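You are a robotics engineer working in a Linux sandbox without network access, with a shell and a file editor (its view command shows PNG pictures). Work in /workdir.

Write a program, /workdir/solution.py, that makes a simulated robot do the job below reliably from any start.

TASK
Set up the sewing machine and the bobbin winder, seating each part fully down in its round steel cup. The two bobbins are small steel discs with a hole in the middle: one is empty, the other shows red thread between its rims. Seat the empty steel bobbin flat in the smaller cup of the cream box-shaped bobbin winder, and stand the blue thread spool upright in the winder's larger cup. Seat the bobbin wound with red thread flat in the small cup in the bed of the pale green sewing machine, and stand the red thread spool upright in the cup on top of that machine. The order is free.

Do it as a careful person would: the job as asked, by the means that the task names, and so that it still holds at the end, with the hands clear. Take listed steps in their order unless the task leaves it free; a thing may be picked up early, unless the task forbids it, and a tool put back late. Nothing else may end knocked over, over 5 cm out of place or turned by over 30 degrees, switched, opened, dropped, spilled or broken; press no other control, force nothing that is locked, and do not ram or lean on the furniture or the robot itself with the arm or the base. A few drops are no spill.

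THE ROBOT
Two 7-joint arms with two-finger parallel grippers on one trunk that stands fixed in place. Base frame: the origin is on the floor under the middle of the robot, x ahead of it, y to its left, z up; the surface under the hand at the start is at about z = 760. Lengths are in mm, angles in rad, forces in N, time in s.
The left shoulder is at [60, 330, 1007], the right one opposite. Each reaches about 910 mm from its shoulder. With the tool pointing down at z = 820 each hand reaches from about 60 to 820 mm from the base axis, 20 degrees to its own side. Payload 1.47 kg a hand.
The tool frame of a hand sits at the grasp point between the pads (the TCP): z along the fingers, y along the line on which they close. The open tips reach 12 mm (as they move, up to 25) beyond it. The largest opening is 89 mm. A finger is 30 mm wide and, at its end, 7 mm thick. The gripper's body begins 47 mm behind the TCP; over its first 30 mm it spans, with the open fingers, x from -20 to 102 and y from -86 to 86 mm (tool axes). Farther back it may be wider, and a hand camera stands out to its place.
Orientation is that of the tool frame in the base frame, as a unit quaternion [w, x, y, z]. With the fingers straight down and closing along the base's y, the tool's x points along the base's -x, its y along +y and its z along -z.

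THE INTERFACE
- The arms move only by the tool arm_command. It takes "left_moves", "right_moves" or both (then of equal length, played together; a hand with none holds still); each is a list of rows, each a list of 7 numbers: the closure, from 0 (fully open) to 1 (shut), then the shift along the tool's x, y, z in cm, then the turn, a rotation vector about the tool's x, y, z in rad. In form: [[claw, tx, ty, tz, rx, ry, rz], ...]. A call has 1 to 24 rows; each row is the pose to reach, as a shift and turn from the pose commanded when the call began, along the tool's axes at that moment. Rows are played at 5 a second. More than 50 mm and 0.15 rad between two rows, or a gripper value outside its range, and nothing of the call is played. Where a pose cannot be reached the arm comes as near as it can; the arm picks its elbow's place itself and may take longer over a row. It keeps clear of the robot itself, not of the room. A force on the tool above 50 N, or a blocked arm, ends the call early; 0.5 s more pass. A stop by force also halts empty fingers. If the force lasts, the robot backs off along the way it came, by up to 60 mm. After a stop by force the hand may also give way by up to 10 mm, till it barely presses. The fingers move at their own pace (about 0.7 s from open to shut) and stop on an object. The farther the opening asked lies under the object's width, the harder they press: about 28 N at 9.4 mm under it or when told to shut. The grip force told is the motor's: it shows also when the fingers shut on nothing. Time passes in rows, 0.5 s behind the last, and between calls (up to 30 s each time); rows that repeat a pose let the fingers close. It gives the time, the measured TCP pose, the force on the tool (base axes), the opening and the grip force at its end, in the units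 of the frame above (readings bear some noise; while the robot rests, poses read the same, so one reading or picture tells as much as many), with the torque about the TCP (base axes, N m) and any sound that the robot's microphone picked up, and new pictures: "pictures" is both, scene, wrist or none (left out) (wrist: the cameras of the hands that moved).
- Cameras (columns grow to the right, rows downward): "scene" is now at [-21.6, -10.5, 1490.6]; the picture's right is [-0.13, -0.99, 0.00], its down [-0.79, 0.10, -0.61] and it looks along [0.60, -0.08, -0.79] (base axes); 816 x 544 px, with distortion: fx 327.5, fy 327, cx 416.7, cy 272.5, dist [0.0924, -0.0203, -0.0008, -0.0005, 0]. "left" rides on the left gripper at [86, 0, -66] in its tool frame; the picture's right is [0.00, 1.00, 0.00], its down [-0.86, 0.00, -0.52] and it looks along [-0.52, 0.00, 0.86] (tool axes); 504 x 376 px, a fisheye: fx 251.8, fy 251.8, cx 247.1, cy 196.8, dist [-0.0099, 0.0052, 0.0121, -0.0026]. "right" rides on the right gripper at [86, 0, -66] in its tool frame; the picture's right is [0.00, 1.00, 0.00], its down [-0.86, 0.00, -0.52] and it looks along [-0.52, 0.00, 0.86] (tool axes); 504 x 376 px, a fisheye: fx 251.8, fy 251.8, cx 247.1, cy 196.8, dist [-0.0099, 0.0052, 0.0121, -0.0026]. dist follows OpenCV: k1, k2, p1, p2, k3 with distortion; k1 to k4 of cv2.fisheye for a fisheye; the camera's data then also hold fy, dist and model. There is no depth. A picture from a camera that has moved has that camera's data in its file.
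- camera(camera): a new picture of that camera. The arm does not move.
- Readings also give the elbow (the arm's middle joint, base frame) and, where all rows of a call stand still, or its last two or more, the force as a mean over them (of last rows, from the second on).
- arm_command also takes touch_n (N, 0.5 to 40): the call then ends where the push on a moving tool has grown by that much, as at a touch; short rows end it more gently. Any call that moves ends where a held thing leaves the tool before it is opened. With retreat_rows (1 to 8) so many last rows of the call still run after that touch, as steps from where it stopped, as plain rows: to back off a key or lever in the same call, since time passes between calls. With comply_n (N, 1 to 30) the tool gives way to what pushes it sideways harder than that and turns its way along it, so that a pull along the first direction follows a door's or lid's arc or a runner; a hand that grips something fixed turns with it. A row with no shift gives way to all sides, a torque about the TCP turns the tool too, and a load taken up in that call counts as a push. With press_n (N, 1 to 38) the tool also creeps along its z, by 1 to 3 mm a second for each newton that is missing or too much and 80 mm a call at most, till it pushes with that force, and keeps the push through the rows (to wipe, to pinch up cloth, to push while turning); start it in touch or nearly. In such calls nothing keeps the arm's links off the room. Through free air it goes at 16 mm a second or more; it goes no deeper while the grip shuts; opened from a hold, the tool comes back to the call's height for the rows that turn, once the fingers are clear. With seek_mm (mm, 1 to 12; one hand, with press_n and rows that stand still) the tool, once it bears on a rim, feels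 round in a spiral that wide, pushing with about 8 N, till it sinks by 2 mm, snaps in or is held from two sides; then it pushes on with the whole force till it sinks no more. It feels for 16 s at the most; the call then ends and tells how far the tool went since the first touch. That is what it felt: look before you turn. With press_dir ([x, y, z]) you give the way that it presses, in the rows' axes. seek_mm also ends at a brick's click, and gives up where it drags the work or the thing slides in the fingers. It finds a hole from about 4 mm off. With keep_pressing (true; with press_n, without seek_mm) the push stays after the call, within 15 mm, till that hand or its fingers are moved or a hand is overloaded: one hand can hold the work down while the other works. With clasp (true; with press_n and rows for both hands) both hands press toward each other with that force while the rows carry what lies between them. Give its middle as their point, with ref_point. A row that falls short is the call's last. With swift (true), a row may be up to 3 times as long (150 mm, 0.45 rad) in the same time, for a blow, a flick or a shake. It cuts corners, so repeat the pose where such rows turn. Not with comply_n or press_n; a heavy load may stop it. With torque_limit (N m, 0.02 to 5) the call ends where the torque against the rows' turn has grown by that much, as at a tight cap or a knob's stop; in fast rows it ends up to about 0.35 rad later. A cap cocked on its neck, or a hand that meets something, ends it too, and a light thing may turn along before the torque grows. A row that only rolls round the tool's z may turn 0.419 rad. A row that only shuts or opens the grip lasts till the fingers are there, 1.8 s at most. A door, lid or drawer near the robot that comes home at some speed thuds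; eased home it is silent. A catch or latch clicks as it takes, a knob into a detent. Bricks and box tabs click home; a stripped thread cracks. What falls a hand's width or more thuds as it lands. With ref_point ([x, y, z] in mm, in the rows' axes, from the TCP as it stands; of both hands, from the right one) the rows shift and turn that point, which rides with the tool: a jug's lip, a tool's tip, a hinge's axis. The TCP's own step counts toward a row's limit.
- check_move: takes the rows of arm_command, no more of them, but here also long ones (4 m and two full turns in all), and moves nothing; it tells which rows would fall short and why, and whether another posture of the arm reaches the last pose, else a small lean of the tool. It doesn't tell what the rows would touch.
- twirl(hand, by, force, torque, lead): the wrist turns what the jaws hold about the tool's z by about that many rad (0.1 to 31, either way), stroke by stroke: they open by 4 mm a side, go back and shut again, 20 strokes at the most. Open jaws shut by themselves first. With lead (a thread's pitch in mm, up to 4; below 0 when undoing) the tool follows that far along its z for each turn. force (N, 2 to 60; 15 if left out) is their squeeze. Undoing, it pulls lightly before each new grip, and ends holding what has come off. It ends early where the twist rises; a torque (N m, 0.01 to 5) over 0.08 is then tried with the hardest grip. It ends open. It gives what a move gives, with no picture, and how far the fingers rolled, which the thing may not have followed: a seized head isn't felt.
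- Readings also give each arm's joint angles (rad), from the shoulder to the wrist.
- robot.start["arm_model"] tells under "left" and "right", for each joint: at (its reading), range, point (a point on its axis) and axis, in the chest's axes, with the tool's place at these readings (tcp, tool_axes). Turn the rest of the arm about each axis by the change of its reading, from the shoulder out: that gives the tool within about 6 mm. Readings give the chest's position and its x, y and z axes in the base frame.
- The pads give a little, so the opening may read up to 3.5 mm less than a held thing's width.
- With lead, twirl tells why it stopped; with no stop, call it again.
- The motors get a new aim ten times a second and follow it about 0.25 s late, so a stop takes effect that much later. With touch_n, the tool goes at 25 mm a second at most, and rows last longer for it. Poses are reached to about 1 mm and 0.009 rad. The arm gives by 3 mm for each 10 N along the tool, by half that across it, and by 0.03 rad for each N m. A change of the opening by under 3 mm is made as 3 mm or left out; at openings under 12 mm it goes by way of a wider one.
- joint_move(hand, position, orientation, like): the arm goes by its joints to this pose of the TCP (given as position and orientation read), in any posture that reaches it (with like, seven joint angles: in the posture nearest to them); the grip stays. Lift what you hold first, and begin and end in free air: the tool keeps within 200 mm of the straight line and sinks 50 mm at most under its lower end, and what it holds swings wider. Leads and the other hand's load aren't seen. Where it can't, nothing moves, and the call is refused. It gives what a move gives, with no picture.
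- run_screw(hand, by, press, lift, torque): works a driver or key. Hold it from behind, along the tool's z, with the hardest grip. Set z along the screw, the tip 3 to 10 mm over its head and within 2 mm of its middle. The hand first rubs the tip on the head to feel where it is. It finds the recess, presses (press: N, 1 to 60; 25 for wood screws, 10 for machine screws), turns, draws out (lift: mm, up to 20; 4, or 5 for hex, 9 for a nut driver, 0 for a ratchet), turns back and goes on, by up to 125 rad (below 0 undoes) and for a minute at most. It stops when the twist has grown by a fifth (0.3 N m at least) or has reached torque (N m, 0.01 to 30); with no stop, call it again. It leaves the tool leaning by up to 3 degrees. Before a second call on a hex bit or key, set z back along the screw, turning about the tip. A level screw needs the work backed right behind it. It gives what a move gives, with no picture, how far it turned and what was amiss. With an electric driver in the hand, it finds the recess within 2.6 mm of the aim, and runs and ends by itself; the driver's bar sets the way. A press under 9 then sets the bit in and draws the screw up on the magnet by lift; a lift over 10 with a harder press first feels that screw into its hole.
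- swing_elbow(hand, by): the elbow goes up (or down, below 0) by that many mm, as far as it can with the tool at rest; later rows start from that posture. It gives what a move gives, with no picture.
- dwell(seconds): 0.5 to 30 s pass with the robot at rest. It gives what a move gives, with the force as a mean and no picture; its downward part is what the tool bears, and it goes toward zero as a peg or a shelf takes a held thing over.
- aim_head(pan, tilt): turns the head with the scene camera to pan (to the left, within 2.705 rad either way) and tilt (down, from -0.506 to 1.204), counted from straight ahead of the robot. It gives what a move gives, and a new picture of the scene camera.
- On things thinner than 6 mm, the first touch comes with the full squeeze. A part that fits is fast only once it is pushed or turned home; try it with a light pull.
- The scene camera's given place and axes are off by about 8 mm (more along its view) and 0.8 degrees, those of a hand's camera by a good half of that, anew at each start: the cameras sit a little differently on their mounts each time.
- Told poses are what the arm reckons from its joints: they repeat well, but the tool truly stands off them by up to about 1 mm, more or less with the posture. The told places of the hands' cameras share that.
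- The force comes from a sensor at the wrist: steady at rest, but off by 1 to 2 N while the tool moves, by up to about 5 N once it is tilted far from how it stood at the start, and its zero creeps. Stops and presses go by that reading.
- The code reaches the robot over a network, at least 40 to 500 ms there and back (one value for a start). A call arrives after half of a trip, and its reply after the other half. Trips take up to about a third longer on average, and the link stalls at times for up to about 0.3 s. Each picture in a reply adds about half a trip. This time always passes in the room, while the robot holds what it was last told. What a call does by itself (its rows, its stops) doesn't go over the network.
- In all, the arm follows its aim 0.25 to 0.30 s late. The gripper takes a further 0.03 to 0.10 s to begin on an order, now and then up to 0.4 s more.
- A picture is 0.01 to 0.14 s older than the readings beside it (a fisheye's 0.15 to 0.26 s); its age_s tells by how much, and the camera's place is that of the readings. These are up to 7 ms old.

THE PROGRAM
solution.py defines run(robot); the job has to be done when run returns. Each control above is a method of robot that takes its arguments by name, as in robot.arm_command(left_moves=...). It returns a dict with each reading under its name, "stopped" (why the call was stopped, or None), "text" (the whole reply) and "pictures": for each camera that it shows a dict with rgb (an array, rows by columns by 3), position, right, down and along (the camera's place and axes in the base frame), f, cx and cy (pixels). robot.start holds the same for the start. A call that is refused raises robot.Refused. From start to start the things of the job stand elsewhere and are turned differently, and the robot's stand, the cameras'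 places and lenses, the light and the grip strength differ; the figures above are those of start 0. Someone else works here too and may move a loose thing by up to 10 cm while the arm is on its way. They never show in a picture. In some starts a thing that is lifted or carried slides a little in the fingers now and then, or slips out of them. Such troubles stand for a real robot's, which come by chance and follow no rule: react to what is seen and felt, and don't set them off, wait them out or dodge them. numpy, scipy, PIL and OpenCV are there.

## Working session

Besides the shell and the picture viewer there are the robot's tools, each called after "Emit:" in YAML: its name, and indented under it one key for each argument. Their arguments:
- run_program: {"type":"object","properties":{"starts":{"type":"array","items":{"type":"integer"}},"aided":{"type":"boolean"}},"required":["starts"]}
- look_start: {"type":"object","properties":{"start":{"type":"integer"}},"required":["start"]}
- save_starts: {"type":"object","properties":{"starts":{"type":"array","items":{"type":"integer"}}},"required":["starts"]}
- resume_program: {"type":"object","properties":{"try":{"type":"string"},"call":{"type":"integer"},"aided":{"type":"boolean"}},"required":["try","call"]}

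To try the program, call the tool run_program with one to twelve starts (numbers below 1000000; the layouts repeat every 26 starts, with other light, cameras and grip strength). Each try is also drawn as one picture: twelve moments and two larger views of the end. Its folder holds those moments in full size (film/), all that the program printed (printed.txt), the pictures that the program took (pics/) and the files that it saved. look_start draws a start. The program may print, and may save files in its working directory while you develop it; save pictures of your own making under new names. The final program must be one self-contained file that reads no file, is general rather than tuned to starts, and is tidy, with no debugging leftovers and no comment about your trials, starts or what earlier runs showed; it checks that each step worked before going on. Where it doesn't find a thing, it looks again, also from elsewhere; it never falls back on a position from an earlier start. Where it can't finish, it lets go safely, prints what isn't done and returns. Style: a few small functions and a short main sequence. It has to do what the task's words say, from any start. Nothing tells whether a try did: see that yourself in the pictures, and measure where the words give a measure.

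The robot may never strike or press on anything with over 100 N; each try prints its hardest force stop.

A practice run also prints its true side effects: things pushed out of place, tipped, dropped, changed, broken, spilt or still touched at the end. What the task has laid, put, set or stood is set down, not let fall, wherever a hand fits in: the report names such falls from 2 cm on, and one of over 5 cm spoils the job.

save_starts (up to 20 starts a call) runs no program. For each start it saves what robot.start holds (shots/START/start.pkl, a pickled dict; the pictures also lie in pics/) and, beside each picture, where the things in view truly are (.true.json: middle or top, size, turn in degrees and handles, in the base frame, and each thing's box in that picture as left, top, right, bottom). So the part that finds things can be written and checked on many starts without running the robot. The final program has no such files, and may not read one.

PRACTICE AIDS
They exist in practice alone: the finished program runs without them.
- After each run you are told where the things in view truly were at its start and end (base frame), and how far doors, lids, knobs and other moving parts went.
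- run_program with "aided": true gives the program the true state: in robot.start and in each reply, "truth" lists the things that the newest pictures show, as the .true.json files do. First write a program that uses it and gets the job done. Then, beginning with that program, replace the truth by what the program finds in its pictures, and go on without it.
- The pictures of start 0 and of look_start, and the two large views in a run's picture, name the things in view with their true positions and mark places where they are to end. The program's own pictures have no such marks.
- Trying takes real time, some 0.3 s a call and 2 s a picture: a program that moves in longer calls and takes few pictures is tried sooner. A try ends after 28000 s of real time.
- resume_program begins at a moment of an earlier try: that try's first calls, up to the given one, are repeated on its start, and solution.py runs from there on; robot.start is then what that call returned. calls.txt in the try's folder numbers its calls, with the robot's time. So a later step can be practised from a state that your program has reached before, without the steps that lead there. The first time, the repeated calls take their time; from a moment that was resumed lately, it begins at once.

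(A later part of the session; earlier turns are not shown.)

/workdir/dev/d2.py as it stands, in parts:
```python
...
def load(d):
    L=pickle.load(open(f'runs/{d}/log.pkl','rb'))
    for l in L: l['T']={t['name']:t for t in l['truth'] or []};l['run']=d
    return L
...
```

View /workdir/runs/032_start112/film.png

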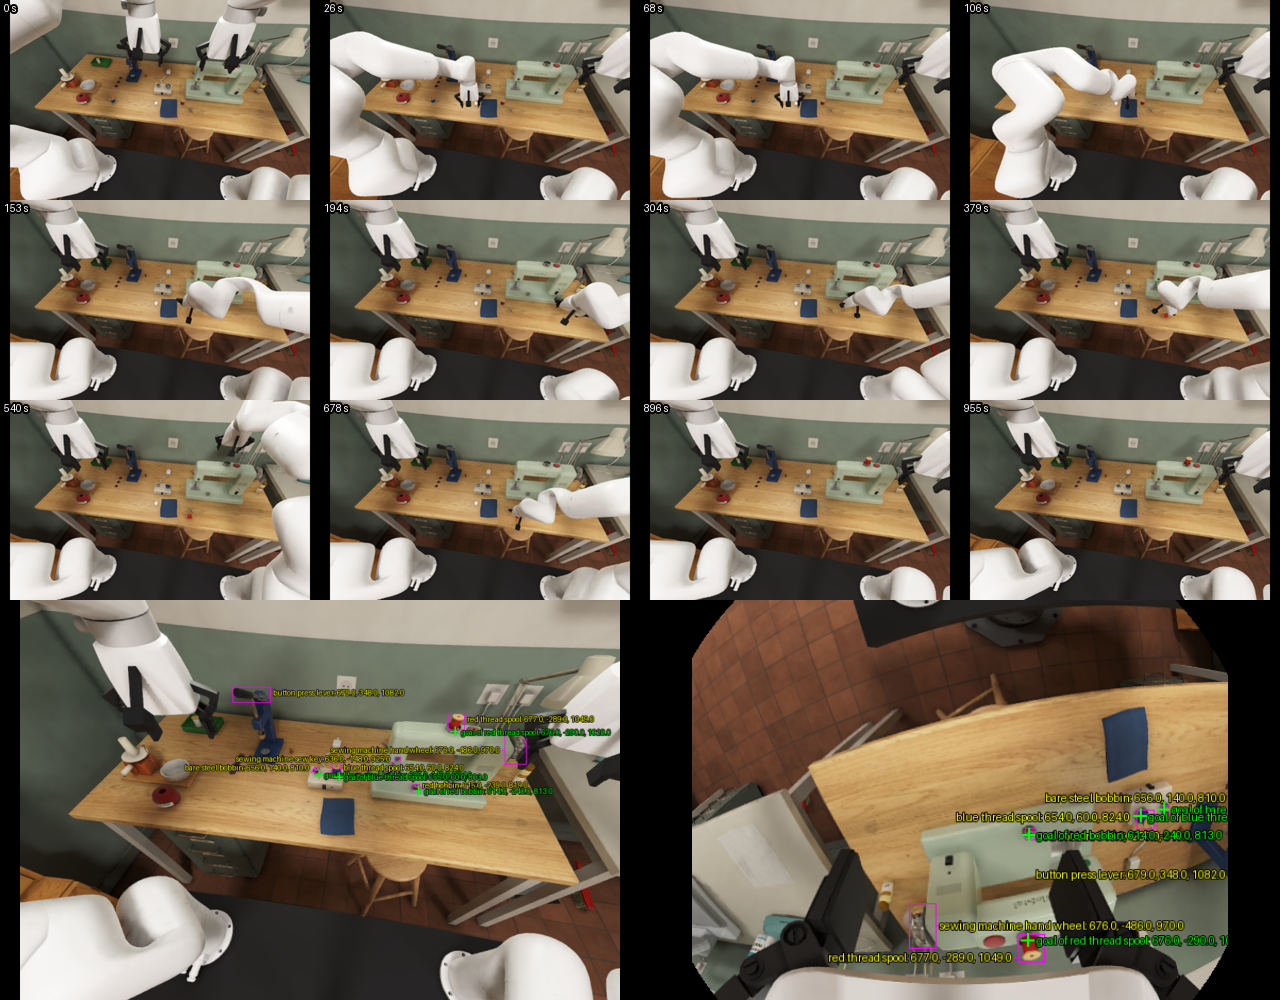

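Emit:
run_program:
  starts: [115,116,117,118,119,120]

```text
start 115: the program ran to its end; ended at 984 s after 449 calls; force stops 0; side effects: none; picture: runs/033_start115/film.png
truly, at the start (base frame, mm): bare steel bobbin middle [478.0, 130.0, 766.0], turned 83.0 degrees; bobbin winder's chuck top [605.0, 140.0, 804.0], turned -90.0 degrees; blue thread spool middle [378.0, 203.0, 781.0], turned -29.0 degrees; bobbin winder's spool cup top [605.0, 60.0, 803.0], turned -90.0 degrees; red bobbin middle [452.0, -86.0, 766.0], turned 2.0 degrees; sewing machine's bobbin cup top [564.0, -240.0, 813.0], turned -90.0 degrees; red thread spool middle [420.0, -357.0, 781.0], turned -164.0 degrees; sewing machine's spool cup top [626.0, -290.0, 1028.0], turned -90.0 degrees; sewing machine sew key middle [586.0, -148.0, 925.0], slid to -0.0 (shut 0.0, open 2.0); sewing machine foot lifter middle [626.0, -103.0, 943.0], turned to 40.0 degrees (shut 0.0, open 40.0); button press lever middle [629.0, 348.0, 1082.0], turned to 0.0 degrees (shut 0.0, open 66.0)
truly, at the end (base frame, mm): bare steel bobbin middle [604.0, 141.0, 810.0], turned 77.0 degrees; bobbin winder's chuck top [605.0, 140.0, 804.0], turned -90.0 degrees; blue thread spool middle [606.0, 60.0, 824.0], turned -28.0 degrees; bobbin winder's spool cup top [605.0, 60.0, 803.0], turned -90.0 degrees; red bobbin middle [563.0, -241.0, 819.0], turned 8.0 degrees; sewing machine's bobbin cup top [564.0, -240.0, 813.0], turned -90.0 degrees; red thread spool middle [625.0, -290.0, 1049.0], turned 58.0 degrees; sewing machine's spool cup top [626.0, -290.0, 1028.0], turned -90.0 degrees; button press lever middle [629.0, 348.0, 1082.0], turned to 0.0 degrees (shut 0.0, open 66.0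); sewing machine hand wheel middle [626.0, -486.0, 970.0], turned to 0.0 degrees (shut 0.0, open 180.0); sewing machine sew key middle [586.0, -148.0, 925.0], slid to -0.0 (shut 0.0, open 2.0); sewing machine switch middle [568.0, -420.0, 850.0], turned to -7.0 degrees (shut -7.0, open 7.0); sewing machine middle [626.0, -280.0, 899.0], turned -90.0 degrees
truly, parts that move: sewing machine sew key slides from 0 (shut) to 2 (open) mm: -0 at the start, -0 to -0 on the way, -0 at the end; sewing machine foot lifter turns from 0 (shut) to 40 (open) degrees: 40 at the start, 40 to 40 on the way, 40 at the end; button press lever turns from 0 (shut) to 66 (open) degrees: 0 at the start, 0 to 0 on the way, 0 at the end; sewing machine hand wheel turns from 0 (shut) to 180 (open) degrees: -0 at the start, -0 to -0 on the way, 0 at the end; sewing machine switch turns from -7 (shut) to 7 (open) degrees: -7 at the start, -7 to -7 on the way, -7 at the end; bobbin winder switch turns from -7 (shut) to 7 (open) degrees: -7 at the start, -7 to -7 on the way, -7 at the end; bobbin winder spindle turns from 0 (shut) to 90 (open) degrees: -0 at the start, -0 to -0 on the way, -0 at the end; button press ram slides from 0 (shut) to 76 (open) mm: 0 at the start, 0 to 0 on the way, 0 at the end
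red thread spool: it is no longer where it was seen
red thread spool: it slipped out of the fingers
All four parts are seated.

start 116: the program ran to its end; ended at 726 s after 417 calls; force stops 0; side effects: none; picture: runs/033_start116/film.png
truly, at the start (base frame, mm): bare steel bobbin middle [442.0, 147.0, 766.0], turned -49.0 degrees; bobbin winder's chuck top [555.0, 90.0, 804.0], turned -90.0 degrees; blue thread spool middle [325.0, 189.0, 781.0], turned -178.0 degrees; bobbin winder's spool cup top [555.0, 10.0, 803.0], turned -90.0 degrees; red bobbin middle [408.0, -213.0, 766.0], turned 64.0 degrees; sewing machine's bobbin cup top [514.0, -290.0, 813.0], turned -90.0 degrees; red thread spool middle [433.0, -136.0, 781.0], turned 86.0 degrees; sewing machine's spool cup top [576.0, -340.0, 1028.0], turned -90.0 degrees; button press lever middle [579.0, 298.0, 1082.0], turned to 0.0 degrees (shut 0.0, open 66.0)
truly, at the end (base frame, mm): bare steel bobbin middle [557.0, 90.0, 810.0], turned -54.0 degrees; bobbin winder's chuck top [555.0, 90.0, 804.0], turned -90.0 degrees; blue thread spool middle [556.0, 9.0, 824.0], turned 32.0 degrees; bobbin winder's spool cup top [555.0, 10.0, 803.0], turned -90.0 degrees; red bobbin middle [514.0, -291.0, 819.0], turned 58.0 degrees; sewing machine's bobbin cup top [514.0, -290.0, 813.0], turned -90.0 degrees; red thread spool middle [576.0, -341.0, 1049.0], turned 86.0 degrees; sewing machine's spool cup top [576.0, -340.0, 1028.0], turned -90.0 degrees; button press lever middle [579.0, 298.0, 1082.0], turned to 0.0 degrees (shut 0.0, open 66.0); sewing machine sew key middle [536.0, -198.0, 925.0], slid to -0.0 (shut 0.0, open 2.0); sewing machine hand wheel middle [576.0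, -536.0, 970.0], turned to 0.0 degrees (shut 0.0, open 180.0); sewing machine foot lifter middle [576.0, -153.0, 943.0], turned to 40.0 degrees (shut 0.0, open 40.0); sewing machine middle [576.0, -330.0, 899.0], turned -90.0 degrees; button press ram middle [651.0, 329.0, 937.0], slid to 0.0 (shut 0.0, open 76.0); sewing machine switch middle [518.0, -470.0, 850.0], turned to -7.0 degrees (shut -7.0, open 7.0); sewing machine presser foot middle [578.0, -198.0, 852.0], slid to 16.0 (shut 0.0, open 16.0)
truly, parts that move: button press lever turns from 0 (shut) to 66 (open) degrees: 0 at the start, 0 to 0 on the way, 0 at the end; button press ram slides from 0 (shut) to 76 (open) mm: 0 at the start, 0 to 0 on the way, 0 at the end; sewing machine sew key slides from 0 (shut) to 2 (open) mm: -0 at the start, -0 to -0 on the way, -0 at the end; sewing machine hand wheel turns from 0 (shut) to 180 (open) degrees: -0 at the start, -0 to -0 on the way, 0 at the end; sewing machine foot lifter turns from 0 (shut) to 40 (open) degrees: 40 at the start, 40 to 40 on the way, 40 at the end; sewing machine switch turns from -7 (shut) to 7 (open) degrees: -7 at the start, -7 to -7 on the way, -7 at the end; sewing machine presser foot slides from 0 (shut) to 16 (open) mm: 16 at the start, 16 to 16 on the way, 16 at the end; bobbin winder spindle turns from 0 (shut) to 90 (open) degrees: -0 at the start, -0 to -0 on the way, 0 at the end
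blue thread spool: it slipped out of the fingers
All four parts are seated.

start 117: the program ran to its end; ended at 536 s after 290 calls; force stops 0; side effects: none; picture: runs/033_start117/film.png
truly, at the start (base frame, mm): bare steel bobbin middle [455.0, 206.0, 766.0], turned -81.0 degrees; bobbin winder's chuck top [605.0, 140.0, 804.0], turned -90.0 degrees; blue thread spool middle [413.0, 406.0, 781.0], turned 112.0 degrees; bobbin winder's spool cup top [605.0, 60.0, 803.0], turned -90.0 degrees; red bobbin middle [411.0, -59.0, 766.0], turned -178.0 degrees; sewing machine's bobbin cup top [564.0, -240.0, 813.0], turned -90.0 degrees; red thread spool middle [326.0, -495.0, 781.0], turned 76.0 degrees; sewing machine's spool cup top [626.0, -290.0, 1028.0], turned -90.0 degrees; button press lever middle [629.0, 348.0, 1082.0], turned to 0.0 degrees (shut 0.0, open 66.0); sewing machine sew key middle [586.0, -148.0, 925.0], slid to -0.0 (shut 0.0, open 2.0); sewing machine foot lifter middle [626.0, -103.0, 943.0], turned to 40.0 degrees (shut 0.0, open 40.0)
truly, at the end (base frame, mm): bare steel bobbin middle [606.0, 140.0, 810.0], turned -83.0 degrees; bobbin winder's chuck top [605.0, 140.0, 804.0], turned -90.0 degrees; blue thread spool middle [604.0, 60.0, 824.0], turned 113.0 degrees; bobbin winder's spool cup top [605.0, 60.0, 803.0], turned -90.0 degrees; red bobbin middle [564.0, -241.0, 819.0], turned -172.0 degrees; sewing machine's bobbin cup top [564.0, -240.0, 813.0], turned -90.0 degrees; red thread spool middle [625.0, -291.0, 1049.0], turned 86.0 degrees; sewing machine's spool cup top [626.0, -290.0, 1028.0], turned -90.0 degrees; button press lever middle [629.0, 348.0, 1082.0], turned to 0.0 degrees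 (shut 0.0, open 66.0); sewing machine hand wheel middle [626.0, -486.0, 970.0], turned to 0.0 degrees (shut 0.0, open 180.0); sewing machine sew key middle [586.0, -148.0, 925.0], slid to -0.0 (shut 0.0, open 2.0); sewing machine switch middle [568.0, -420.0, 850.0], turned to -7.0 degrees (shut -7.0, open 7.0); sewing machine middle [626.0, -280.0, 899.0], turned -90.0 degrees
truly, parts that move: button press lever turns from 0 (shut) to 66 (open) degrees: 0 at the start, 0 to 0 on the way, 0 at the end; sewing machine sew key slides from 0 (shut) to 2 (open) mm: -0 at the start, -0 to -0 on the way, -0 at the end; sewing machine foot lifter turns from 0 (shut) to 40 (open) degrees: 40 at the start, 40 to 40 on the way, 40 at the end; sewing machine hand wheel turns from 0 (shut) to 180 (open) degrees: -0 at the start, -0 to -0 on the way, 0 at the end; sewing machine switch turns from -7 (shut) to 7 (open) degrees: -7 at the start, -7 to -7 on the way, -7 at the end; bobbin winder spindle turns from 0 (shut) to 90 (open) degrees: -0 at the start, -0 to -0 on the way, -0 at the end; bobbin winder switch turns from -7 (shut) to 7 (open) degrees: -7 at the start, -7 to -7 on the way, -7 at the end; button press ram slides from 0 (shut) to 76 (open) mm: 0 at the start, 0 to 0 on the way, 0 at the end
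All four parts are seated.

start 118: the program ran to its end; ended at 681 s after 407 calls; force stops 0; side effects: none; picture: runs/033_start118/film.png
truly, at the start (base frame, mm): bare steel bobbin middle [426.0, 164.0, 766.0], turned -34.0 degrees; bobbin winder's chuck top [555.0, 140.0, 804.0], turned -90.0 degrees; blue thread spool middle [462.0, 311.0, 781.0], turned -11.0 degrees; bobbin winder's spool cup top [555.0, 60.0, 803.0], turned -90.0 degrees; red bobbin middle [404.0, -273.0, 766.0], turned 74.0 degrees; sewing machine's bobbin cup top [514.0, -240.0, 813.0], turned -90.0 degrees; red thread spool middle [403.0, -208.0, 781.0], turned -169.0 degrees; sewing machine's spool cup top [576.0, -290.0, 1028.0], turned -90.0 degrees; button press lever middle [579.0, 348.0, 1082.0], turned to 0.0 degrees (shut 0.0, open 66.0); sewing machine sew key middle [536.0, -148.0, 925.0], slid to -0.0 (shut 0.0, open 2.0)
truly, at the end (base frame, mm): bare steel bobbin middle [556.0, 141.0, 810.0], turned -14.0 degrees; bobbin winder's chuck top [555.0, 140.0, 804.0], turned -90.0 degrees; blue thread spool middle [555.0, 60.0, 824.0], turned -18.0 degrees; bobbin winder's spool cup top [555.0, 60.0, 803.0], turned -90.0 degrees; red bobbin middle [515.0, -240.0, 819.0], turned 70.0 degrees; sewing machine's bobbin cup top [514.0, -240.0, 813.0], turned -90.0 degrees; red thread spool middle [575.0, -290.0, 1049.0], turned -168.0 degrees; sewing machine's spool cup top [576.0, -290.0, 1028.0], turned -90.0 degrees; button press lever middle [579.0, 348.0, 1082.0], turned to 0.0 degrees (shut 0.0, open 66.0); sewing machine hand wheel middle [576.0, -486.0, 970.0], turned to -0.0 degrees (shut 0.0, open 180.0); sewing machine sew key middle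 [536.0, -148.0, 925.0], slid to -0.0 (shut 0.0, open 2.0); sewing machine middle [576.0, -280.0, 899.0], turned -90.0 degrees; sewing machine switch middle [518.0, -420.0, 850.0], turned to -7.0 degrees (shut -7.0, open 7.0); button press ram middle [651.0, 379.0, 937.0], slid to 0.0 (shut 0.0, open 76.0); sewing machine foot lifter middle [576.0, -103.0, 943.0], turned to 40.0 degrees (shut 0.0, open 40.0); sewing machine needle bar middle [564.0, -148.0, 880.0], slid to 0.3 (shut 0.0, open 15.0)
truly, parts that move: button press lever turns from 0 (shut) to 66 (open) degrees: 0 at the start, 0 to 0 on the way, 0 at the end; sewing machine sew key slides from 0 (shut) to 2 (open) mm: -0 at the start, -0 to -0 on the way, -0 at the end; button press ram slides from 0 (shut) to 76 (open) mm: 0 at the start, 0 to 0 on the way, 0 at the end; sewing machine hand wheel turns from 0 (shut) to 180 (open) degrees: -0 at the start, -0 to -0 on the way, -0 at the end; sewing machine switch turns from -7 (shut) to 7 (open) degrees: -7 at the start, -7 to -7 on the way, -7 at the end; sewing machine foot lifter turns from 0 (shut) to 40 (open) degrees: 40 at the start, 40 to 40 on the way, 40 at the end; sewing machine needle bar slides from 0 (shut) to 15 (open) mm: 0.3 at the start, 0.3 to 0.3 on the way, 0.3 at the end; bobbin winder spindle turns from 0 (shut) to 90 (open) degrees: -0 at the start, -0 to -0 on the way, -0 at the end
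blue thread spool: it slipped out of the fingers
blue thread spool: it is no longer where it was seen
red thread spool: it slipped out of the fingers
All four parts are seated.

start 119: the program ran to its end; ended at 542 s after 290 calls; force stops 0; side effects: none; picture: runs/033_start119/film.png
truly, at the start (base frame, mm): bare steel bobbin middle [447.0, 188.0, 766.0], turned 91.0 degrees; bobbin winder's chuck top [605.0, 190.0, 804.0], turned -90.0 degrees; blue thread spool middle [391.0, 249.0, 781.0], turned 49.0 degrees; bobbin winder's spool cup top [605.0, 110.0, 803.0], turned -90.0 degrees; red bobbin middle [386.0, -51.0, 766.0], turned -73.0 degrees; sewing machine's bobbin cup top [564.0, -190.0, 813.0], turned -90.0 degrees; red thread spool middle [389.0, -202.0, 781.0], turned 169.0 degrees; sewing machine's spool cup top [626.0, -240.0, 1028.0], turned -90.0 degrees; sewing machine sew key middle [586.0, -98.0, 925.0], slid to -0.0 (shut 0.0, open 2.0); sewing machine foot lifter middle [626.0, -52.0, 943.0], turned to 40.0 degrees (shut 0.0, open 40.0); sewing machine needle bar middle [614.0, -98.0, 880.0], slid to 0.3 (shut 0.0, open 15.0); sewing machine middle [626.0, -230.0, 899.0], turned -90.0 degrees
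truly, at the end (base frame, mm): bare steel bobbin middle [605.0, 191.0, 810.0], turned 87.0 degrees; bobbin winder's chuck top [605.0, 190.0, 804.0], turned -90.0 degrees; blue thread spool middle [604.0, 110.0, 824.0], turned 49.0 degrees; bobbin winder's spool cup top [605.0, 110.0, 803.0], turned -90.0 degrees; red bobbin middle [564.0, -189.0, 819.0], turned -80.0 degrees; sewing machine's bobbin cup top [564.0, -190.0, 813.0], turned -90.0 degrees; red thread spool middle [627.0, -240.0, 1049.0], turned 160.0 degrees; sewing machine's spool cup top [626.0, -240.0, 1028.0], turned -90.0 degrees; button press lever middle [629.0, 398.0, 1082.0], turned to 0.0 degrees (shut 0.0, open 66.0); sewing machine hand wheel middle [626.0, -436.0, 970.0], turned to 0.0 degrees (shut 0.0, open 180.0); sewing machine switch middle [568.0, -370.0, 850.0], turned to -7.0 degrees (shut -7.0, open 7.0); sewing machine sew key middle [586.0, -98.0, 925.0], slid to -0.0 (shut 0.0, open 2.0); sewing machine middle [626.0, -230.0, 899.0], turned -90.0 degrees
truly, parts that move: sewing machine sew key slides from 0 (shut) to 2 (open) mm: -0 at the start, -0 to -0 on the way, -0 at the end; sewing machine foot lifter turns from 0 (shut) to 40 (open) degrees: 40 at the start, 40 to 40 on the way, 40 at the end; sewing machine needle bar slides from 0 (shut) to 15 (open) mm: 0.3 at the start, 0.3 to 0.3 on the way, 0.3 at the end; button press lever turns from 0 (shut) to 66 (open) degrees: 0 at the start, 0 to 0 on the way, 0 at the end; sewing machine hand wheel turns from 0 (shut) to 180 (open) degrees: -0 at the start, -0 to -0 on the way, 0 at the end; sewing machine switch turns from -7 (shut) to 7 (open) degrees: -7 at the start, -7 to -7 on the way, -7 at the end; bobbin winder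 switch turns from -7 (shut) to 7 (open) degrees: -7 at the start, -7 to -7 on the way, -7 at the end; bobbin winder spindle turns from 0 (shut) to 90 (open) degrees: -0 at the start, -0 to -0 on the way, -0 at the end
All four parts are seated.

start 120: the program ran to its end; ended at 723 s after 409 calls; force stops 0; side effects: none; picture: runs/033_start120/film.png
truly, at the start (base frame, mm): bare steel bobbin middle [447.0, 273.0, 766.0], turned -30.0 degrees; bobbin winder's chuck top [605.0, 190.0, 804.0], turned -90.0 degrees; blue thread spool middle [399.0, 434.0, 781.0], turned 107.0 degrees; bobbin winder's spool cup top [605.0, 110.0, 803.0], turned -90.0 degrees; red bobbin middle [383.0, -101.0, 766.0], turned -26.0 degrees; sewing machine's bobbin cup top [564.0, -190.0, 813.0], turned -90.0 degrees; red thread spool middle [435.0, -46.0, 781.0], turned -170.0 degrees; sewing machine's spool cup top [626.0, -240.0, 1028.0], turned -90.0 degrees; button press lever middle [629.0, 398.0, 1082.0], turned to 0.0 degrees (shut 0.0, open 66.0); sewing machine sew key middle [586.0, -98.0, 925.0], slid to -0.0 (shut 0.0, open 2.0)
truly, at the end (base frame, mm): bare steel bobbin middle [606.0, 191.0, 810.0], turned -25.0 degrees; bobbin winder's chuck top [605.0, 190.0, 804.0], turned -90.0 degrees; blue thread spool middle [605.0, 111.0, 824.0], turned 107.0 degrees; bobbin winder's spool cup top [605.0, 110.0, 803.0], turned -90.0 degrees; red bobbin middle [564.0, -189.0, 819.0], turned -34.0 degrees; sewing machine's bobbin cup top [564.0, -190.0, 813.0], turned -90.0 degrees; red thread spool middle [626.0, -241.0, 1049.0], turned 146.0 degrees; sewing machine's spool cup top [626.0, -240.0, 1028.0], turned -90.0 degrees; button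 press lever middle [629.0, 398.0, 1082.0], turned to 0.0 degrees (shut 0.0, open 66.0); sewing machine hand wheel middle [626.0, -436.0, 970.0], turned to -0.0 degrees (shut 0.0, open 180.0); sewing machine switch middle [568.0, -370.0, 850.0], turned to -7.0 degrees (shut -7.0, open 7.0); sewing machine sew key middle [586.0, -98.0, 925.0], slid to -0.0 (shut 0.0, open 2.0); sewing machine middle [626.0, -230.0, 899.0], turned -90.0 degrees
truly, parts that move: button press lever turns from 0 (shut) to 66 (open) degrees: 0 at the start, 0 to 0 on the way, 0 at the end; sewing machine sew key slides from 0 (shut) to 2 (open) mm: -0 at the start, -0 to -0 on the way, -0 at the end; sewing machine hand wheel turns from 0 (shut) to 180 (open) degrees: -0 at the start, -0 to -0 on the way, -0 at the end; sewing machine switch turns from -7 (shut) to 7 (open) degrees: -7 at the start, -7 to -7 on the way, -7 at the end; bobbin winder switch turns from -7 (shut) to 7 (open) degrees: -7 at the start, -7 to -7 on the way, -7 at the end; bobbin winder spindle turns from 0 (shut) to 90 (open) degrees: -0 at the start, -0 to -0 on the way, 0 at the end; button press ram slides from 0 (shut) to 76 (open) mm: 0 at the start, 0 to 0 on the way, 0 at the end; sewing machine foot lifter turns from 0 (shut) to 40 (open) degrees: 40 at the start, 39.9 to 40 on the way, 39.9 at the end
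red thread spool: it slipped out of the fingers
empty bobbin: it is no longer where it was seen
All four parts are seated.
```

Emit:
run_program:
  starts: [106,107,108,109,121,122,124,125]

```text
start 106: the program ran to its end; ended at 642 s after 373 calls; force stops 0; side effects: none; picture: runs/034_start106/film.png
truly, at the start (base frame, mm): bare steel bobbin middle [418.0, 287.0, 766.0], turned 52.0 degrees; bobbin winder's chuck top [555.0, 140.0, 804.0], turned -90.0 degrees; blue thread spool middle [380.0, 360.0, 781.0], turned 58.0 degrees; bobbin winder's spool cup top [555.0, 60.0, 803.0], turned -90.0 degrees; red bobbin middle [374.0, -119.0, 766.0], turned 58.0 degrees; sewing machine's bobbin cup top [514.0, -240.0, 813.0], turned -90.0 degrees; red thread spool middle [433.0, -102.0, 781.0], turned -20.0 degrees; sewing machine's spool cup top [576.0, -290.0, 1028.0], turned -90.0 degrees; button press lever middle [579.0, 348.0, 1082.0], turned to 0.0 degrees (shut 0.0, open 66.0); sewing machine sew key middle [536.0, -148.0, 925.0], slid to -0.0 (shut 0.0, open 2.0); sewing machine foot lifter middle [576.0, -103.0, 943.0], turned to 40.0 degrees (shut 0.0, open 40.0); sewing machine needle bar middle [564.0, -148.0, 880.0], slid to 0.3 (shut 0.0, open 15.0); sewing machine presser foot middle [578.0, -148.0, 852.0], slid to 16.0 (shut 0.0, open 16.0); sewing machine middle [576.0, -280.0, 899.0], turned -90.0 degrees
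truly, at the end (base frame, mm): bare steel bobbin middle [556.0, 140.0, 810.0], turned 43.0 degrees; bobbin winder's chuck top [555.0, 140.0, 804.0], turned -90.0 degrees; blue thread spool middle [555.0, 60.0, 824.0], turned 60.0 degrees; bobbin winder's spool cup top [555.0, 60.0, 803.0], turned -90.0 degrees; red bobbin middle [515.0, -240.0, 819.0], turned -34.0 degrees; sewing machine's bobbin cup top [514.0, -240.0, 813.0], turned -90.0 degrees; red thread spool middle [576.0, -291.0, 1049.0], turned -21.0 degrees; sewing machine's spool cup top [576.0, -290.0, 1028.0], turned -90.0 degrees; button press lever middle [579.0, 348.0, 1082.0], turned to 0.0 degrees (shut 0.0, open 66.0); sewing machine hand wheel middle [576.0, -486.0, 970.0], turned to 0.0 degrees (shut 0.0, open 180.0); sewing machine sew key middle [536.0, -148.0, 925.0], slid to -0.0 (shut 0.0, open 2.0); sewing machine middle [576.0, -280.0, 899.0], turned -90.0 degrees; sewing machine switch middle [518.0, -420.0, 850.0], turned to -7.0 degrees (shut -7.0, open 7.0); button press ram middle [651.0, 379.0, 937.0], slid to 0.0 (shut 0.0, open 76.0); sewing machine foot lifter middle [576.0, -103.0, 943.0], turned to 40.0 degrees (shut 0.0, open 40.0); sewing machine needle bar middle [564.0, -148.0, 880.0], slid to 0.3 (shut 0.0, open 15.0)
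truly, parts that move: button press lever turns from 0 (shut) to 66 (open) degrees: 0 at the start, 0 to 0 on the way, 0 at the end; sewing machine sew key slides from 0 (shut) to 2 (open) mm: -0 at the start, -0 to -0 on the way, -0 at the end; sewing machine foot lifter turns from 0 (shut) to 40 (open) degrees: 40 at the start, 40 to 40 on the way, 40 at the end; sewing machine needle bar slides from 0 (shut) to 15 (open) mm: 0.3 at the start, 0.3 to 0.3 on the way, 0.3 at the end; sewing machine presser foot slides from 0 (shut) to 16 (open) mm: 16 at the start, 16 to 16 on the way, 16 at the end; button press ram slides from 0 (shut) to 76 (open) mm: 0 at the start, 0 to 0 on the way, 0 at the end; sewing machine hand wheel turns from 0 (shut) to 180 (open) degrees: -0 at the start, -0 to -0 on the way, 0 at the end; sewing machine switch turns from -7 (shut) to 7 (open) degrees: -7 at the start, -7 to -7 on the way, -7 at the end
red bobbin: it slipped out of the fingers
All four parts are seated.

start 107: the program ran to its end; ended at 1285 s after 652 calls; force stops 0; side effects: none; picture: runs/034_start107/film.png
truly, at the start (base frame, mm): bare steel bobbin middle [464.0, 194.0, 766.0], turned 105.0 degrees; bobbin winder's chuck top [605.0, 90.0, 804.0], turned -90.0 degrees; blue thread spool middle [342.0, 128.0, 781.0], turned 72.0 degrees; bobbin winder's spool cup top [605.0, 10.0, 803.0], turned -90.0 degrees; red bobbin middle [427.0, -122.0, 766.0], turned -5.0 degrees; sewing machine's bobbin cup top [564.0, -290.0, 813.0], turned -90.0 degrees; red thread spool middle [365.0, -217.0, 781.0], turned 95.0 degrees; sewing machine's spool cup top [626.0, -340.0, 1028.0], turned -90.0 degrees; sewing machine sew key middle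 [586.0, -198.0, 925.0], slid to -0.0 (shut 0.0, open 2.0); button press lever middle [629.0, 298.0, 1082.0], turned to 0.0 degrees (shut 0.0, open 66.0); sewing machine foot lifter middle [626.0, -153.0, 943.0], turned to 40.0 degrees (shut 0.0, open 40.0)
truly, at the end (base frame, mm): bare steel bobbin middle [606.0, 90.0, 810.0], turned 108.0 degrees; bobbin winder's chuck top [605.0, 90.0, 804.0], turned -88.0 degrees; blue thread spool middle [114.0, 150.0, 61.0], turned 52.0 degrees; bobbin winder's spool cup top [605.0, 10.0, 803.0], turned -90.0 degrees; red bobbin middle [563.0, -290.0, 819.0], turned 13.0 degrees; sewing machine's bobbin cup top [564.0, -290.0, 813.0], turned -90.0 degrees; red thread spool middle [627.0, -340.0, 1049.0], turned 96.0 degrees; sewing machine's spool cup top [626.0, -340.0, 1028.0], turned -90.0 degrees; button press lever middle [629.0, 298.0, 1082.0], turned to 0.0 degrees (shut 0.0, open 66.0); sewing machine sew key middle [586.0, -198.0, 925.0], slid to -0.0 (shut 0.0, open 2.0); sewing machine hand wheel middle [626.0, -536.0, 970.0], turned to -0.0 degrees (shut 0.0, open 180.0); sewing machine foot lifter middle [626.0, -153.0, 943.0], turned to 40.0 degrees (shut 0.0, open 40.0); sewing machine middle [626.0, -330.0, 899.0], turned -90.0 degrees; sewing machine switch middle [568.0, -470.0, 850.0], turned to -7.0 degrees (shut -7.0, open 7.0)
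truly, parts that move: sewing machine sew key slides from 0 (shut) to 2 (open) mm: -0 at the start, -0 to -0 on the way, -0 at the end; button press lever turns from 0 (shut) to 66 (open) degrees: 0 at the start, 0 to 0 on the way, 0 at the end; sewing machine foot lifter turns from 0 (shut) to 40 (open) degrees: 40 at the start, 40 to 40 on the way, 40 at the end; sewing machine hand wheel turns from 0 (shut) to 180 (open) degrees: 0 at the start, 0 to 0 on the way, -0 at the end; sewing machine switch turns from -7 (shut) to 7 (open) degrees: -7 at the start, -7 to -7 on the way, -7 at the end; bobbin winder spindle turns from 0 (shut) to 90 (open) degrees: -0 at the start, -0 to 2.2 on the way, 2.2 at the end; bobbin winder switch turns from -7 (shut) to 7 (open) degrees: -7 at the start, -7 to -7 on the way, -7 at the end; button press ram slides from 0 (shut) to 76 (open) mm: 0 at the start, 0 to 0 on the way, 0 at the end
blue thread spool: it slipped out of the fingers
blue thread spool: it was not found within reach
red bobbin: it slipped out of the fingers
blue thread spool: it was not found within reach
blue thread spool: it was not found within reach
Not done: blue thread spool in the winder's larger cup

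start 108: the program ran to its end; ended at 602 s after 328 calls; force stops 0; side effects: none; picture: runs/034_start108/film.png
truly, at the start (base frame, mm): bare steel bobbin middle [513.0, 208.0, 766.0], turned 92.0 degrees; bobbin winder's chuck top [655.0, 140.0, 804.0], turned -90.0 degrees; blue thread spool middle [541.0, 312.0, 781.0], turned 94.0 degrees; bobbin winder's spool cup top [655.0, 60.0, 803.0], turned -90.0 degrees; red bobbin middle [495.0, -212.0, 766.0], turned -115.0 degrees; sewing machine's bobbin cup top [614.0, -240.0, 813.0], turned -90.0 degrees; red thread spool middle [505.0, -282.0, 781.0], turned -46.0 degrees; sewing machine's spool cup top [676.0, -290.0, 1028.0], turned -90.0 degrees; button press lever middle [679.0, 348.0, 1082.0], turned to 0.0 degrees (shut 0.0, open 66.0)
truly, at the end (base frame, mm): bare steel bobbin middle [655.0, 139.0, 810.0], turned 91.0 degrees; bobbin winder's chuck top [655.0, 140.0, 804.0], turned -90.0 degrees; blue thread spool middle [656.0, 60.0, 824.0], turned 93.0 degrees; bobbin winder's spool cup top [655.0, 60.0, 803.0], turned -90.0 degrees; red bobbin middle [614.0, -239.0, 819.0], turned -123.0 degrees; sewing machine's bobbin cup top [614.0, -240.0, 813.0], turned -90.0 degrees; red thread spool middle [676.0, -291.0, 1049.0], turned -44.0 degrees; sewing machine's spool cup top [676.0, -290.0, 1028.0], turned -90.0 degrees; button press lever middle [679.0, 348.0, 1082.0], turned to 0.0 degrees (shut 0.0, open 66.0); sewing machine hand wheel middle [676.0, -486.0, 970.0], turned to 0.0 degrees (shut 0.0, open 180.0); sewing machine sew key middle [636.0, -148.0, 925.0], slid to -0.0 (shut 0.0, open 2.0)
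truly, parts that move: button press lever turns from 0 (shut) to 66 (open) degrees: 0 at the start, 0 to 0 on the way, 0 at the end; sewing machine hand wheel turns from 0 (shut) to 180 (open) degrees: 0 at the start, 0 to 0 on the way, 0 at the end; sewing machine sew key slides from 0 (shut) to 2 (open) mm: -0 at the start, -0 to -0 on the way, -0 at the end; bobbin winder switch turns from -7 (shut) to 7 (open) degrees: -7 at the start, -7 to -7 on the way, -7 at the end; bobbin winder spindle turns from 0 (shut) to 90 (open) degrees: -0 at the start, -0 to -0 on the way, -0 at the end; button press ram slides from 0 (shut) to 76 (open) mm: 0 at the start, 0 to 0 on the way, 0 at the end; sewing machine foot lifter turns from 0 (shut) to 40 (open) degrees: 40 at the start, 40 to 40 on the way, 40 at the end; sewing machine needle bar slides from 0 (shut) to 15 (open) mm: 0.3 at the start, 0.3 to 0.3 on the way, 0.3 at the end
blue thread spool: it is no longer where it was seen
All four parts are seated.

start 109: the program ran to its end; ended at 519 s after 290 calls; force stops 0; side effects: none; picture: runs/034_start109/film.png
truly, at the start (base frame, mm): bare steel bobbin middle [511.0, 208.0, 766.0], turned 176.0 degrees; bobbin winder's chuck top [655.0, 90.0, 804.0], turned -90.0 degrees; blue thread spool middle [421.0, 70.0, 781.0], turned -89.0 degrees; bobbin winder's spool cup top [655.0, 10.0, 803.0], turned -90.0 degrees; red bobbin middle [486.0, -235.0, 766.0], turned -13.0 degrees; sewing machine's bobbin cup top [614.0, -290.0, 813.0], turned -90.0 degrees; red thread spool middle [377.0, -324.0, 781.0], turned 142.0 degrees; sewing machine's spool cup top [676.0, -340.0, 1028.0], turned -90.0 degrees
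truly, at the end (base frame, mm): bare steel bobbin middle [656.0, 92.0, 810.0], turned 173.0 degrees; bobbin winder's chuck top [655.0, 90.0, 804.0], turned -90.0 degrees; blue thread spool middle [656.0, 10.0, 824.0], turned -90.0 degrees; bobbin winder's spool cup top [655.0, 10.0, 803.0], turned -90.0 degrees; red bobbin middle [614.0, -291.0, 819.0], turned -14.0 degrees; sewing machine's bobbin cup top [614.0, -290.0, 813.0], turned -90.0 degrees; red thread spool middle [676.0, -341.0, 1049.0], turned 144.0 degrees; sewing machine's spool cup top [676.0, -340.0, 1028.0], turned -90.0 degrees; button press lever middle [679.0, 298.0, 1082.0], turned to 0.0 degrees (shut 0.0, open 66.0); sewing machine sew key middle [636.0, -198.0, 925.0], slid to -0.0 (shut 0.0, open 2.0)
truly, parts that move: button press lever turns from 0 (shut) to 66 (open) degrees: 0 at the start, 0 to 0 on the way, 0 at the end; sewing machine sew key slides from 0 (shut) to 2 (open) mm: -0 at the start, -0 to -0 on the way, -0 at the end; bobbin winder switch turns from -7 (shut) to 7 (open) degrees: -7 at the start, -7 to -7 on the way, -7 at the end; bobbin winder spindle turns from 0 (shut) to 90 (open) degrees: -0 at the start, -0 to -0 on the way, -0 at the end; button press ram slides from 0 (shut) to 76 (open) mm: 0 at the start, 0 to 0 on the way, 0 at the end; wool winder crank turns from 0 (shut) to 180 (open) degrees: 0 at the start, 0 to 0 on the way, 0 at the end; wool winder spindle turns from 0 (shut) to 90 (open) degrees: 0 at the start, 0 to 0 on the way, 0 at the end; sewing machine foot lifter turns from 0 (shut) to 40 (open) degrees: 40 at the start, 40 to 40 on the way, 40 at the end
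All four parts are seated.

start 121: the program ran to its end; ended at 559 s after 293 calls; force stops 0; side effects: none; picture: runs/034_start121/film.png
truly, at the start (base frame, mm): bare steel bobbin middle [564.0, 238.0, 766.0], turned 134.0 degrees; bobbin winder's chuck top [655.0, 190.0, 804.0], turned -90.0 degrees; blue thread spool middle [533.0, 363.0, 781.0], turned -40.0 degrees; bobbin winder's spool cup top [655.0, 110.0, 803.0], turned -90.0 degrees; red bobbin middle [494.0, -176.0, 766.0], turned 54.0 degrees; sewing machine's bobbin cup top [614.0, -190.0, 813.0], turned -90.0 degrees; red thread spool middle [413.0, -293.0, 781.0], turned -52.0 degrees; sewing machine's spool cup top [676.0, -240.0, 1028.0], turned -90.0 degrees
truly, at the end (base frame, mm): bare steel bobbin middle [655.0, 192.0, 810.0], turned 132.0 degrees; bobbin winder's chuck top [655.0, 190.0, 804.0], turned -90.0 degrees; blue thread spool middle [655.0, 109.0, 824.0], turned -42.0 degrees; bobbin winder's spool cup top [655.0, 110.0, 803.0], turned -90.0 degrees; red bobbin middle [612.0, -190.0, 819.0], turned 57.0 degrees; sewing machine's bobbin cup top [614.0, -190.0, 813.0], turned -90.0 degrees; red thread spool middle [675.0, -240.0, 1049.0], turned -50.0 degrees; sewing machine's spool cup top [676.0, -240.0, 1028.0], turned -90.0 degrees; button press lever middle [679.0, 398.0, 1082.0], turned to 0.0 degrees (shut 0.0, open 66.0); sewing machine hand wheel middle [676.0, -436.0, 970.0], turned to -0.0 degrees (shut 0.0, open 180.0)
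truly, parts that move: button press lever turns from 0 (shut) to 66 (open) degrees: 0 at the start, 0 to 0 on the way, 0 at the end; sewing machine hand wheel turns from 0 (shut) to 180 (open) degrees: -0 at the start, -0 to -0 on the way, -0 at the end; bobbin winder switch turns from -7 (shut) to 7 (open) degrees: -7 at the start, -7 to -7 on the way, -7 at the end; bobbin winder spindle turns from 0 (shut) to 90 (open) degrees: -0 at the start, -0 to -0 on the way, -0 at the end; button press ram slides from 0 (shut) to 76 (open) mm: 0 at the start, 0 to 0 on the way, 0 at the end; sewing machine foot lifter turns from 0 (shut) to 40 (open) degrees: 40 at the start, 40 to 40 on the way, 40 at the end; sewing machine sew key slides from 0 (shut) to 2 (open) mm: -0 at the start, -0 to -0 on the way, -0 at the end; sewing machine needle bar slides from 0 (shut) to 15 (open) mm: 0.3 at the start, 0.3 to 0.3 on the way, 0.3 at the end
All four parts are seated.

start 122: the program ran to its end; ended at 626 s after 326 calls; force stops 0; side effects: none; picture: runs/034_start122/film.png
truly, at the start (base frame, mm): bare steel bobbin middle [444.0, 154.0, 766.0], turned -47.0 degrees; bobbin winder's chuck top [605.0, 140.0, 804.0], turned -90.0 degrees; blue thread spool middle [498.0, 330.0, 781.0], turned -177.0 degrees; bobbin winder's spool cup top [605.0, 60.0, 803.0], turned -90.0 degrees; red bobbin middle [415.0, -59.0, 766.0], turned -48.0 degrees; sewing machine's bobbin cup top [564.0, -240.0, 813.0], turned -90.0 degrees; red thread spool middle [396.0, -293.0, 781.0], turned 17.0 degrees; sewing machine's spool cup top [626.0, -290.0, 1028.0], turned -90.0 degrees; sewing machine sew key middle [586.0, -148.0, 925.0], slid to -0.0 (shut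 0.0, open 2.0); sewing machine foot lifter middle [626.0, -103.0, 943.0], turned to 40.0 degrees (shut 0.0, open 40.0); button press lever middle [629.0, 348.0, 1082.0], turned to 0.0 degrees (shut 0.0, open 66.0)
truly, at the end (base frame, mm): bare steel bobbin middle [607.0, 140.0, 810.0], turned -52.0 degrees; bobbin winder's chuck top [605.0, 140.0, 804.0], turned -90.0 degrees; blue thread spool middle [604.0, 60.0, 824.0], turned -175.0 degrees; bobbin winder's spool cup top [605.0, 60.0, 803.0], turned -90.0 degrees; red bobbin middle [564.0, -241.0, 819.0], turned -45.0 degrees; sewing machine's bobbin cup top [564.0, -240.0, 813.0], turned -90.0 degrees; red thread spool middle [626.0, -290.0, 1049.0], turned 13.0 degrees; sewing machine's spool cup top [626.0, -290.0, 1028.0], turned -90.0 degrees; button press lever middle [629.0, 348.0, 1082.0], turned to 0.0 degrees (shut 0.0, open 66.0); sewing machine hand wheel middle [626.0, -486.0, 970.0], turned to -0.0 degrees (shut 0.0, open 180.0); sewing machine sew key middle [586.0, -148.0, 925.0], slid to -0.0 (shut 0.0, open 2.0); sewing machine switch middle [568.0, -420.0, 850.0], turned to -7.0 degrees (shut -7.0, open 7.0); sewing machine middle [626.0, -280.0, 899.0], turned -90.0 degrees
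truly, parts that move: sewing machine sew key slides from 0 (shut) to 2 (open) mm: -0 at the start, -0 to -0 on the way, -0 at the end; sewing machine foot lifter turns from 0 (shut) to 40 (open) degrees: 40 at the start, 40 to 40 on the way, 40 at the end; button press lever turns from 0 (shut) to 66 (open) degrees: 0 at the start, 0 to 0 on the way, 0 at the end; sewing machine hand wheel turns from 0 (shut) to 180 (open) degrees: -0 at the start, -0 to -0 on the way, -0 at the end; sewing machine switch turns from -7 (shut) to 7 (open) degrees: -7 at the start, -7 to -7 on the way, -7 at the end; bobbin winder spindle turns from 0 (shut) to 90 (open) degrees: -0 at the start, -0 to -0 on the way, 0 at the end; bobbin winder switch turns from -7 (shut) to 7 (open) degrees: -7 at the start, -7 to -7 on the way, -7 at the end; button press ram slides from 0 (shut) to 76 (open) mm: 0 at the start, 0 to 0 on the way, 0 at the end
red thread spool: it is no longer where it was seen
All four parts are seated.

start 124: the program ran to its end; ended at 505 s after 292 calls; force stops 0; side effects: none; picture: runs/034_start124/film.png
truly, at the start (base frame, mm): bare steel bobbin middle [548.0, 191.0, 766.0], turned -134.0 degrees; bobbin winder's chuck top [655.0, 140.0, 804.0], turned -90.0 degrees; blue thread spool middle [468.0, 121.0, 781.0], turned 18.0 degrees; bobbin winder's spool cup top [655.0, 60.0, 803.0], turned -90.0 degrees; red bobbin middle [521.0, -104.0, 766.0], turned -154.0 degrees; sewing machine's bobbin cup top [614.0, -240.0, 813.0], turned -90.0 degrees; red thread spool middle [458.0, -231.0, 781.0], turned -39.0 degrees; sewing machine's spool cup top [676.0, -290.0, 1028.0], turned -90.0 degrees
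truly, at the end (base frame, mm): bare steel bobbin middle [657.0, 140.0, 810.0], turned -140.0 degrees; bobbin winder's chuck top [655.0, 140.0, 804.0], turned -90.0 degrees; blue thread spool middle [655.0, 61.0, 824.0], turned 19.0 degrees; bobbin winder's spool cup top [655.0, 60.0, 803.0], turned -90.0 degrees; red bobbin middle [615.0, -239.0, 819.0], turned -168.0 degrees; sewing machine's bobbin cup top [614.0, -240.0, 813.0], turned -90.0 degrees; red thread spool middle [677.0, -288.0, 1049.0], turned -40.0 degrees; sewing machine's spool cup top [676.0, -290.0, 1028.0], turned -90.0 degrees; button press lever middle [679.0, 348.0, 1082.0], turned to 0.0 degrees (shut 0.0, open 66.0); sewing machine hand wheel middle [676.0, -486.0, 970.0], turned to -0.0 degrees (shut 0.0, open 180.0)
truly, parts that move: button press lever turns from 0 (shut) to 66 (open) degrees: 0 at the start, 0 to 0 on the way, 0 at the end; sewing machine hand wheel turns from 0 (shut) to 180 (open) degrees: -0 at the start, -0 to -0 on the way, -0 at the end; sewing machine sew key slides from 0 (shut) to 2 (open) mm: -0 at the start, -0 to -0 on the way, -0 at the end; bobbin winder switch turns from -7 (shut) to 7 (open) degrees: -7 at the start, -7 to -7 on the way, -7 at the end; bobbin winder spindle turns from 0 (shut) to 90 (open) degrees: -0 at the start, -0 to -0 on the way, -0 at the end; button press ram slides from 0 (shut) to 76 (open) mm: 0 at the start, 0 to 0 on the way, 0 at the end; sewing machine foot lifter turns from 0 (shut) to 40 (open) degrees: 40 at the start, 39.9 to 40 on the way, 39.9 at the end; sewing machine needle bar slides from 0 (shut) to 15 (open) mm: 0.3 at the start, 0.3 to 0.4 on the way, 0.4 at the end
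All four parts are seated.

start 125: the program ran to its end; ended at 575 s after 328 calls; force stops 0; side effects: none; picture: runs/034_start125/film.png
truly, at the start (base frame, mm): bare steel bobbin middle [549.0, 206.0, 766.0], turned 134.0 degrees; bobbin winder's chuck top [655.0, 90.0, 804.0], turned -90.0 degrees; blue thread spool middle [562.0, 156.0, 781.0], turned -70.0 degrees; bobbin winder's spool cup top [655.0, 10.0, 803.0], turned -90.0 degrees; red bobbin middle [505.0, -161.0, 766.0], turned 109.0 degrees; sewing machine's bobbin cup top [614.0, -290.0, 813.0], turned -90.0 degrees; red thread spool middle [407.0, -269.0, 781.0], turned -35.0 degrees; sewing machine's spool cup top [676.0, -340.0, 1028.0], turned -90.0 degrees
truly, at the end (base frame, mm): bare steel bobbin middle [655.0, 92.0, 810.0], turned 133.0 degrees; bobbin winder's chuck top [655.0, 90.0, 804.0], turned -87.0 degrees; blue thread spool middle [656.0, 10.0, 824.0], turned -62.0 degrees; bobbin winder's spool cup top [655.0, 10.0, 803.0], turned -90.0 degrees; red bobbin middle [614.0, -290.0, 819.0], turned 101.0 degrees; sewing machine's bobbin cup top [614.0, -290.0, 813.0], turned -90.0 degrees; red thread spool middle [676.0, -340.0, 1049.0], turned -36.0 degrees; sewing machine's spool cup top [676.0, -340.0, 1028.0], turned -90.0 degrees; button press lever middle [679.0, 298.0, 1082.0], turned to 0.0 degrees (shut 0.0, open 66.0); sewing machine sew key middle [636.0, -198.0, 925.0], slid to -0.0 (shut 0.0, open 2.0)
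truly, parts that move: button press lever turns from 0 (shut) to 66 (open) degrees: 0 at the start, 0 to 0 on the way, 0 at the end; sewing machine sew key slides from 0 (shut) to 2 (open) mm: -0 at the start, -0 to -0 on the way, -0 at the end; bobbin winder switch turns from -7 (shut) to 7 (open) degrees: -7 at the start, -7 to -7 on the way, -7 at the end; bobbin winder spindle turns from 0 (shut) to 90 (open) degrees: -0 at the start, -0 to 2.6 on the way, 2.6 at the end; button press ram slides from 0 (shut) to 76 (open) mm: 0 at the start, 0 to 0 on the way, 0 at the end; wool winder crank turns from 0 (shut) to 180 (open) degrees: 0 at the start, 0 to 0 on the way, 0 at the end; wool winder spindle turns from 0 (shut) to 90 (open) degrees: 0 at the start, 0 to 0 on the way, 0 at the end; sewing machine foot lifter turns from 0 (shut) to 40 (open) degrees: 40 at the start, 40 to 40 on the way, 40 at the end
blue thread spool: it is no longer where it was seen
All four parts are seated.
```

```bash
cd /workdir; sed -n '52,75p' runs/034_start107/calls.txt | tr '\n' ';'; echo; ls runs/034_start107/film; python3 - <<'E'
import json,glob
for f in sorted(glob.glob('/workdir/runs/034_start107/pics/*_left.json'))[17:36]:
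    d=json.load(open(f));print(f[-13:],[round(x) for x in d['position']],end=' | ')
E
```

```text
52 93.5 s arm_command;53 93.7 s camera;54 97.4 s check_move;55 99.0 s arm_command;56 100.3 s arm_command;57 101.9 s arm_command;58 102.1 s camera;59 107.8 s arm_command;60 109.0 s arm_command;61 110.5 s arm_command;62 111.8 s arm_command;63 114.0 s arm_command;64 117.0 s arm_command;65 117.2 s camera;66 118.9 s arm_command;67 119.1 s camera;68 122.0 s arm_command;69 123.8 s arm_command;70 126.2 s arm_command;71 127.5 s arm_command;72 129.1 s arm_command;73 129.3 s camera;74 132.1 s arm_command;75 132.3 s camera;
00_0s.png
01_36s.png
02_75s.png
03_129s.png
04_197s.png
05_293s.png
06_417s.png
07_594s.png
08_820s.png
09_960s.png
10_1123s.png
11_1285s.png
054_left.json [294, 205, 922] | 056_left.json [296, 82, 954] | 059_left.json [326, 130, 986] | 064_left.json [225, 71, 925] | 066_left.json [213, 141, 925] | 072_left.json [235, 108, 868] | 081_left.json [488, -46, 937] | 083_left.json [476, 23, 936] | 091_left.json [308, 278, 1066] | 093_left.json [349, 156, 966] | 095_left.json [434, 156, 966] | 098_left.json [329, 347, 954] | 100_left.json [294, 204, 922] | 102_left.json [297, 82, 953] | 105_left.json [325, 129, 986] | 110_left.json [259, -120, 907] | 112_left.json [246, -50, 908] | 117_left.json [250, -109, 923] | 119_left.json [237, -39, 923] | 
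```

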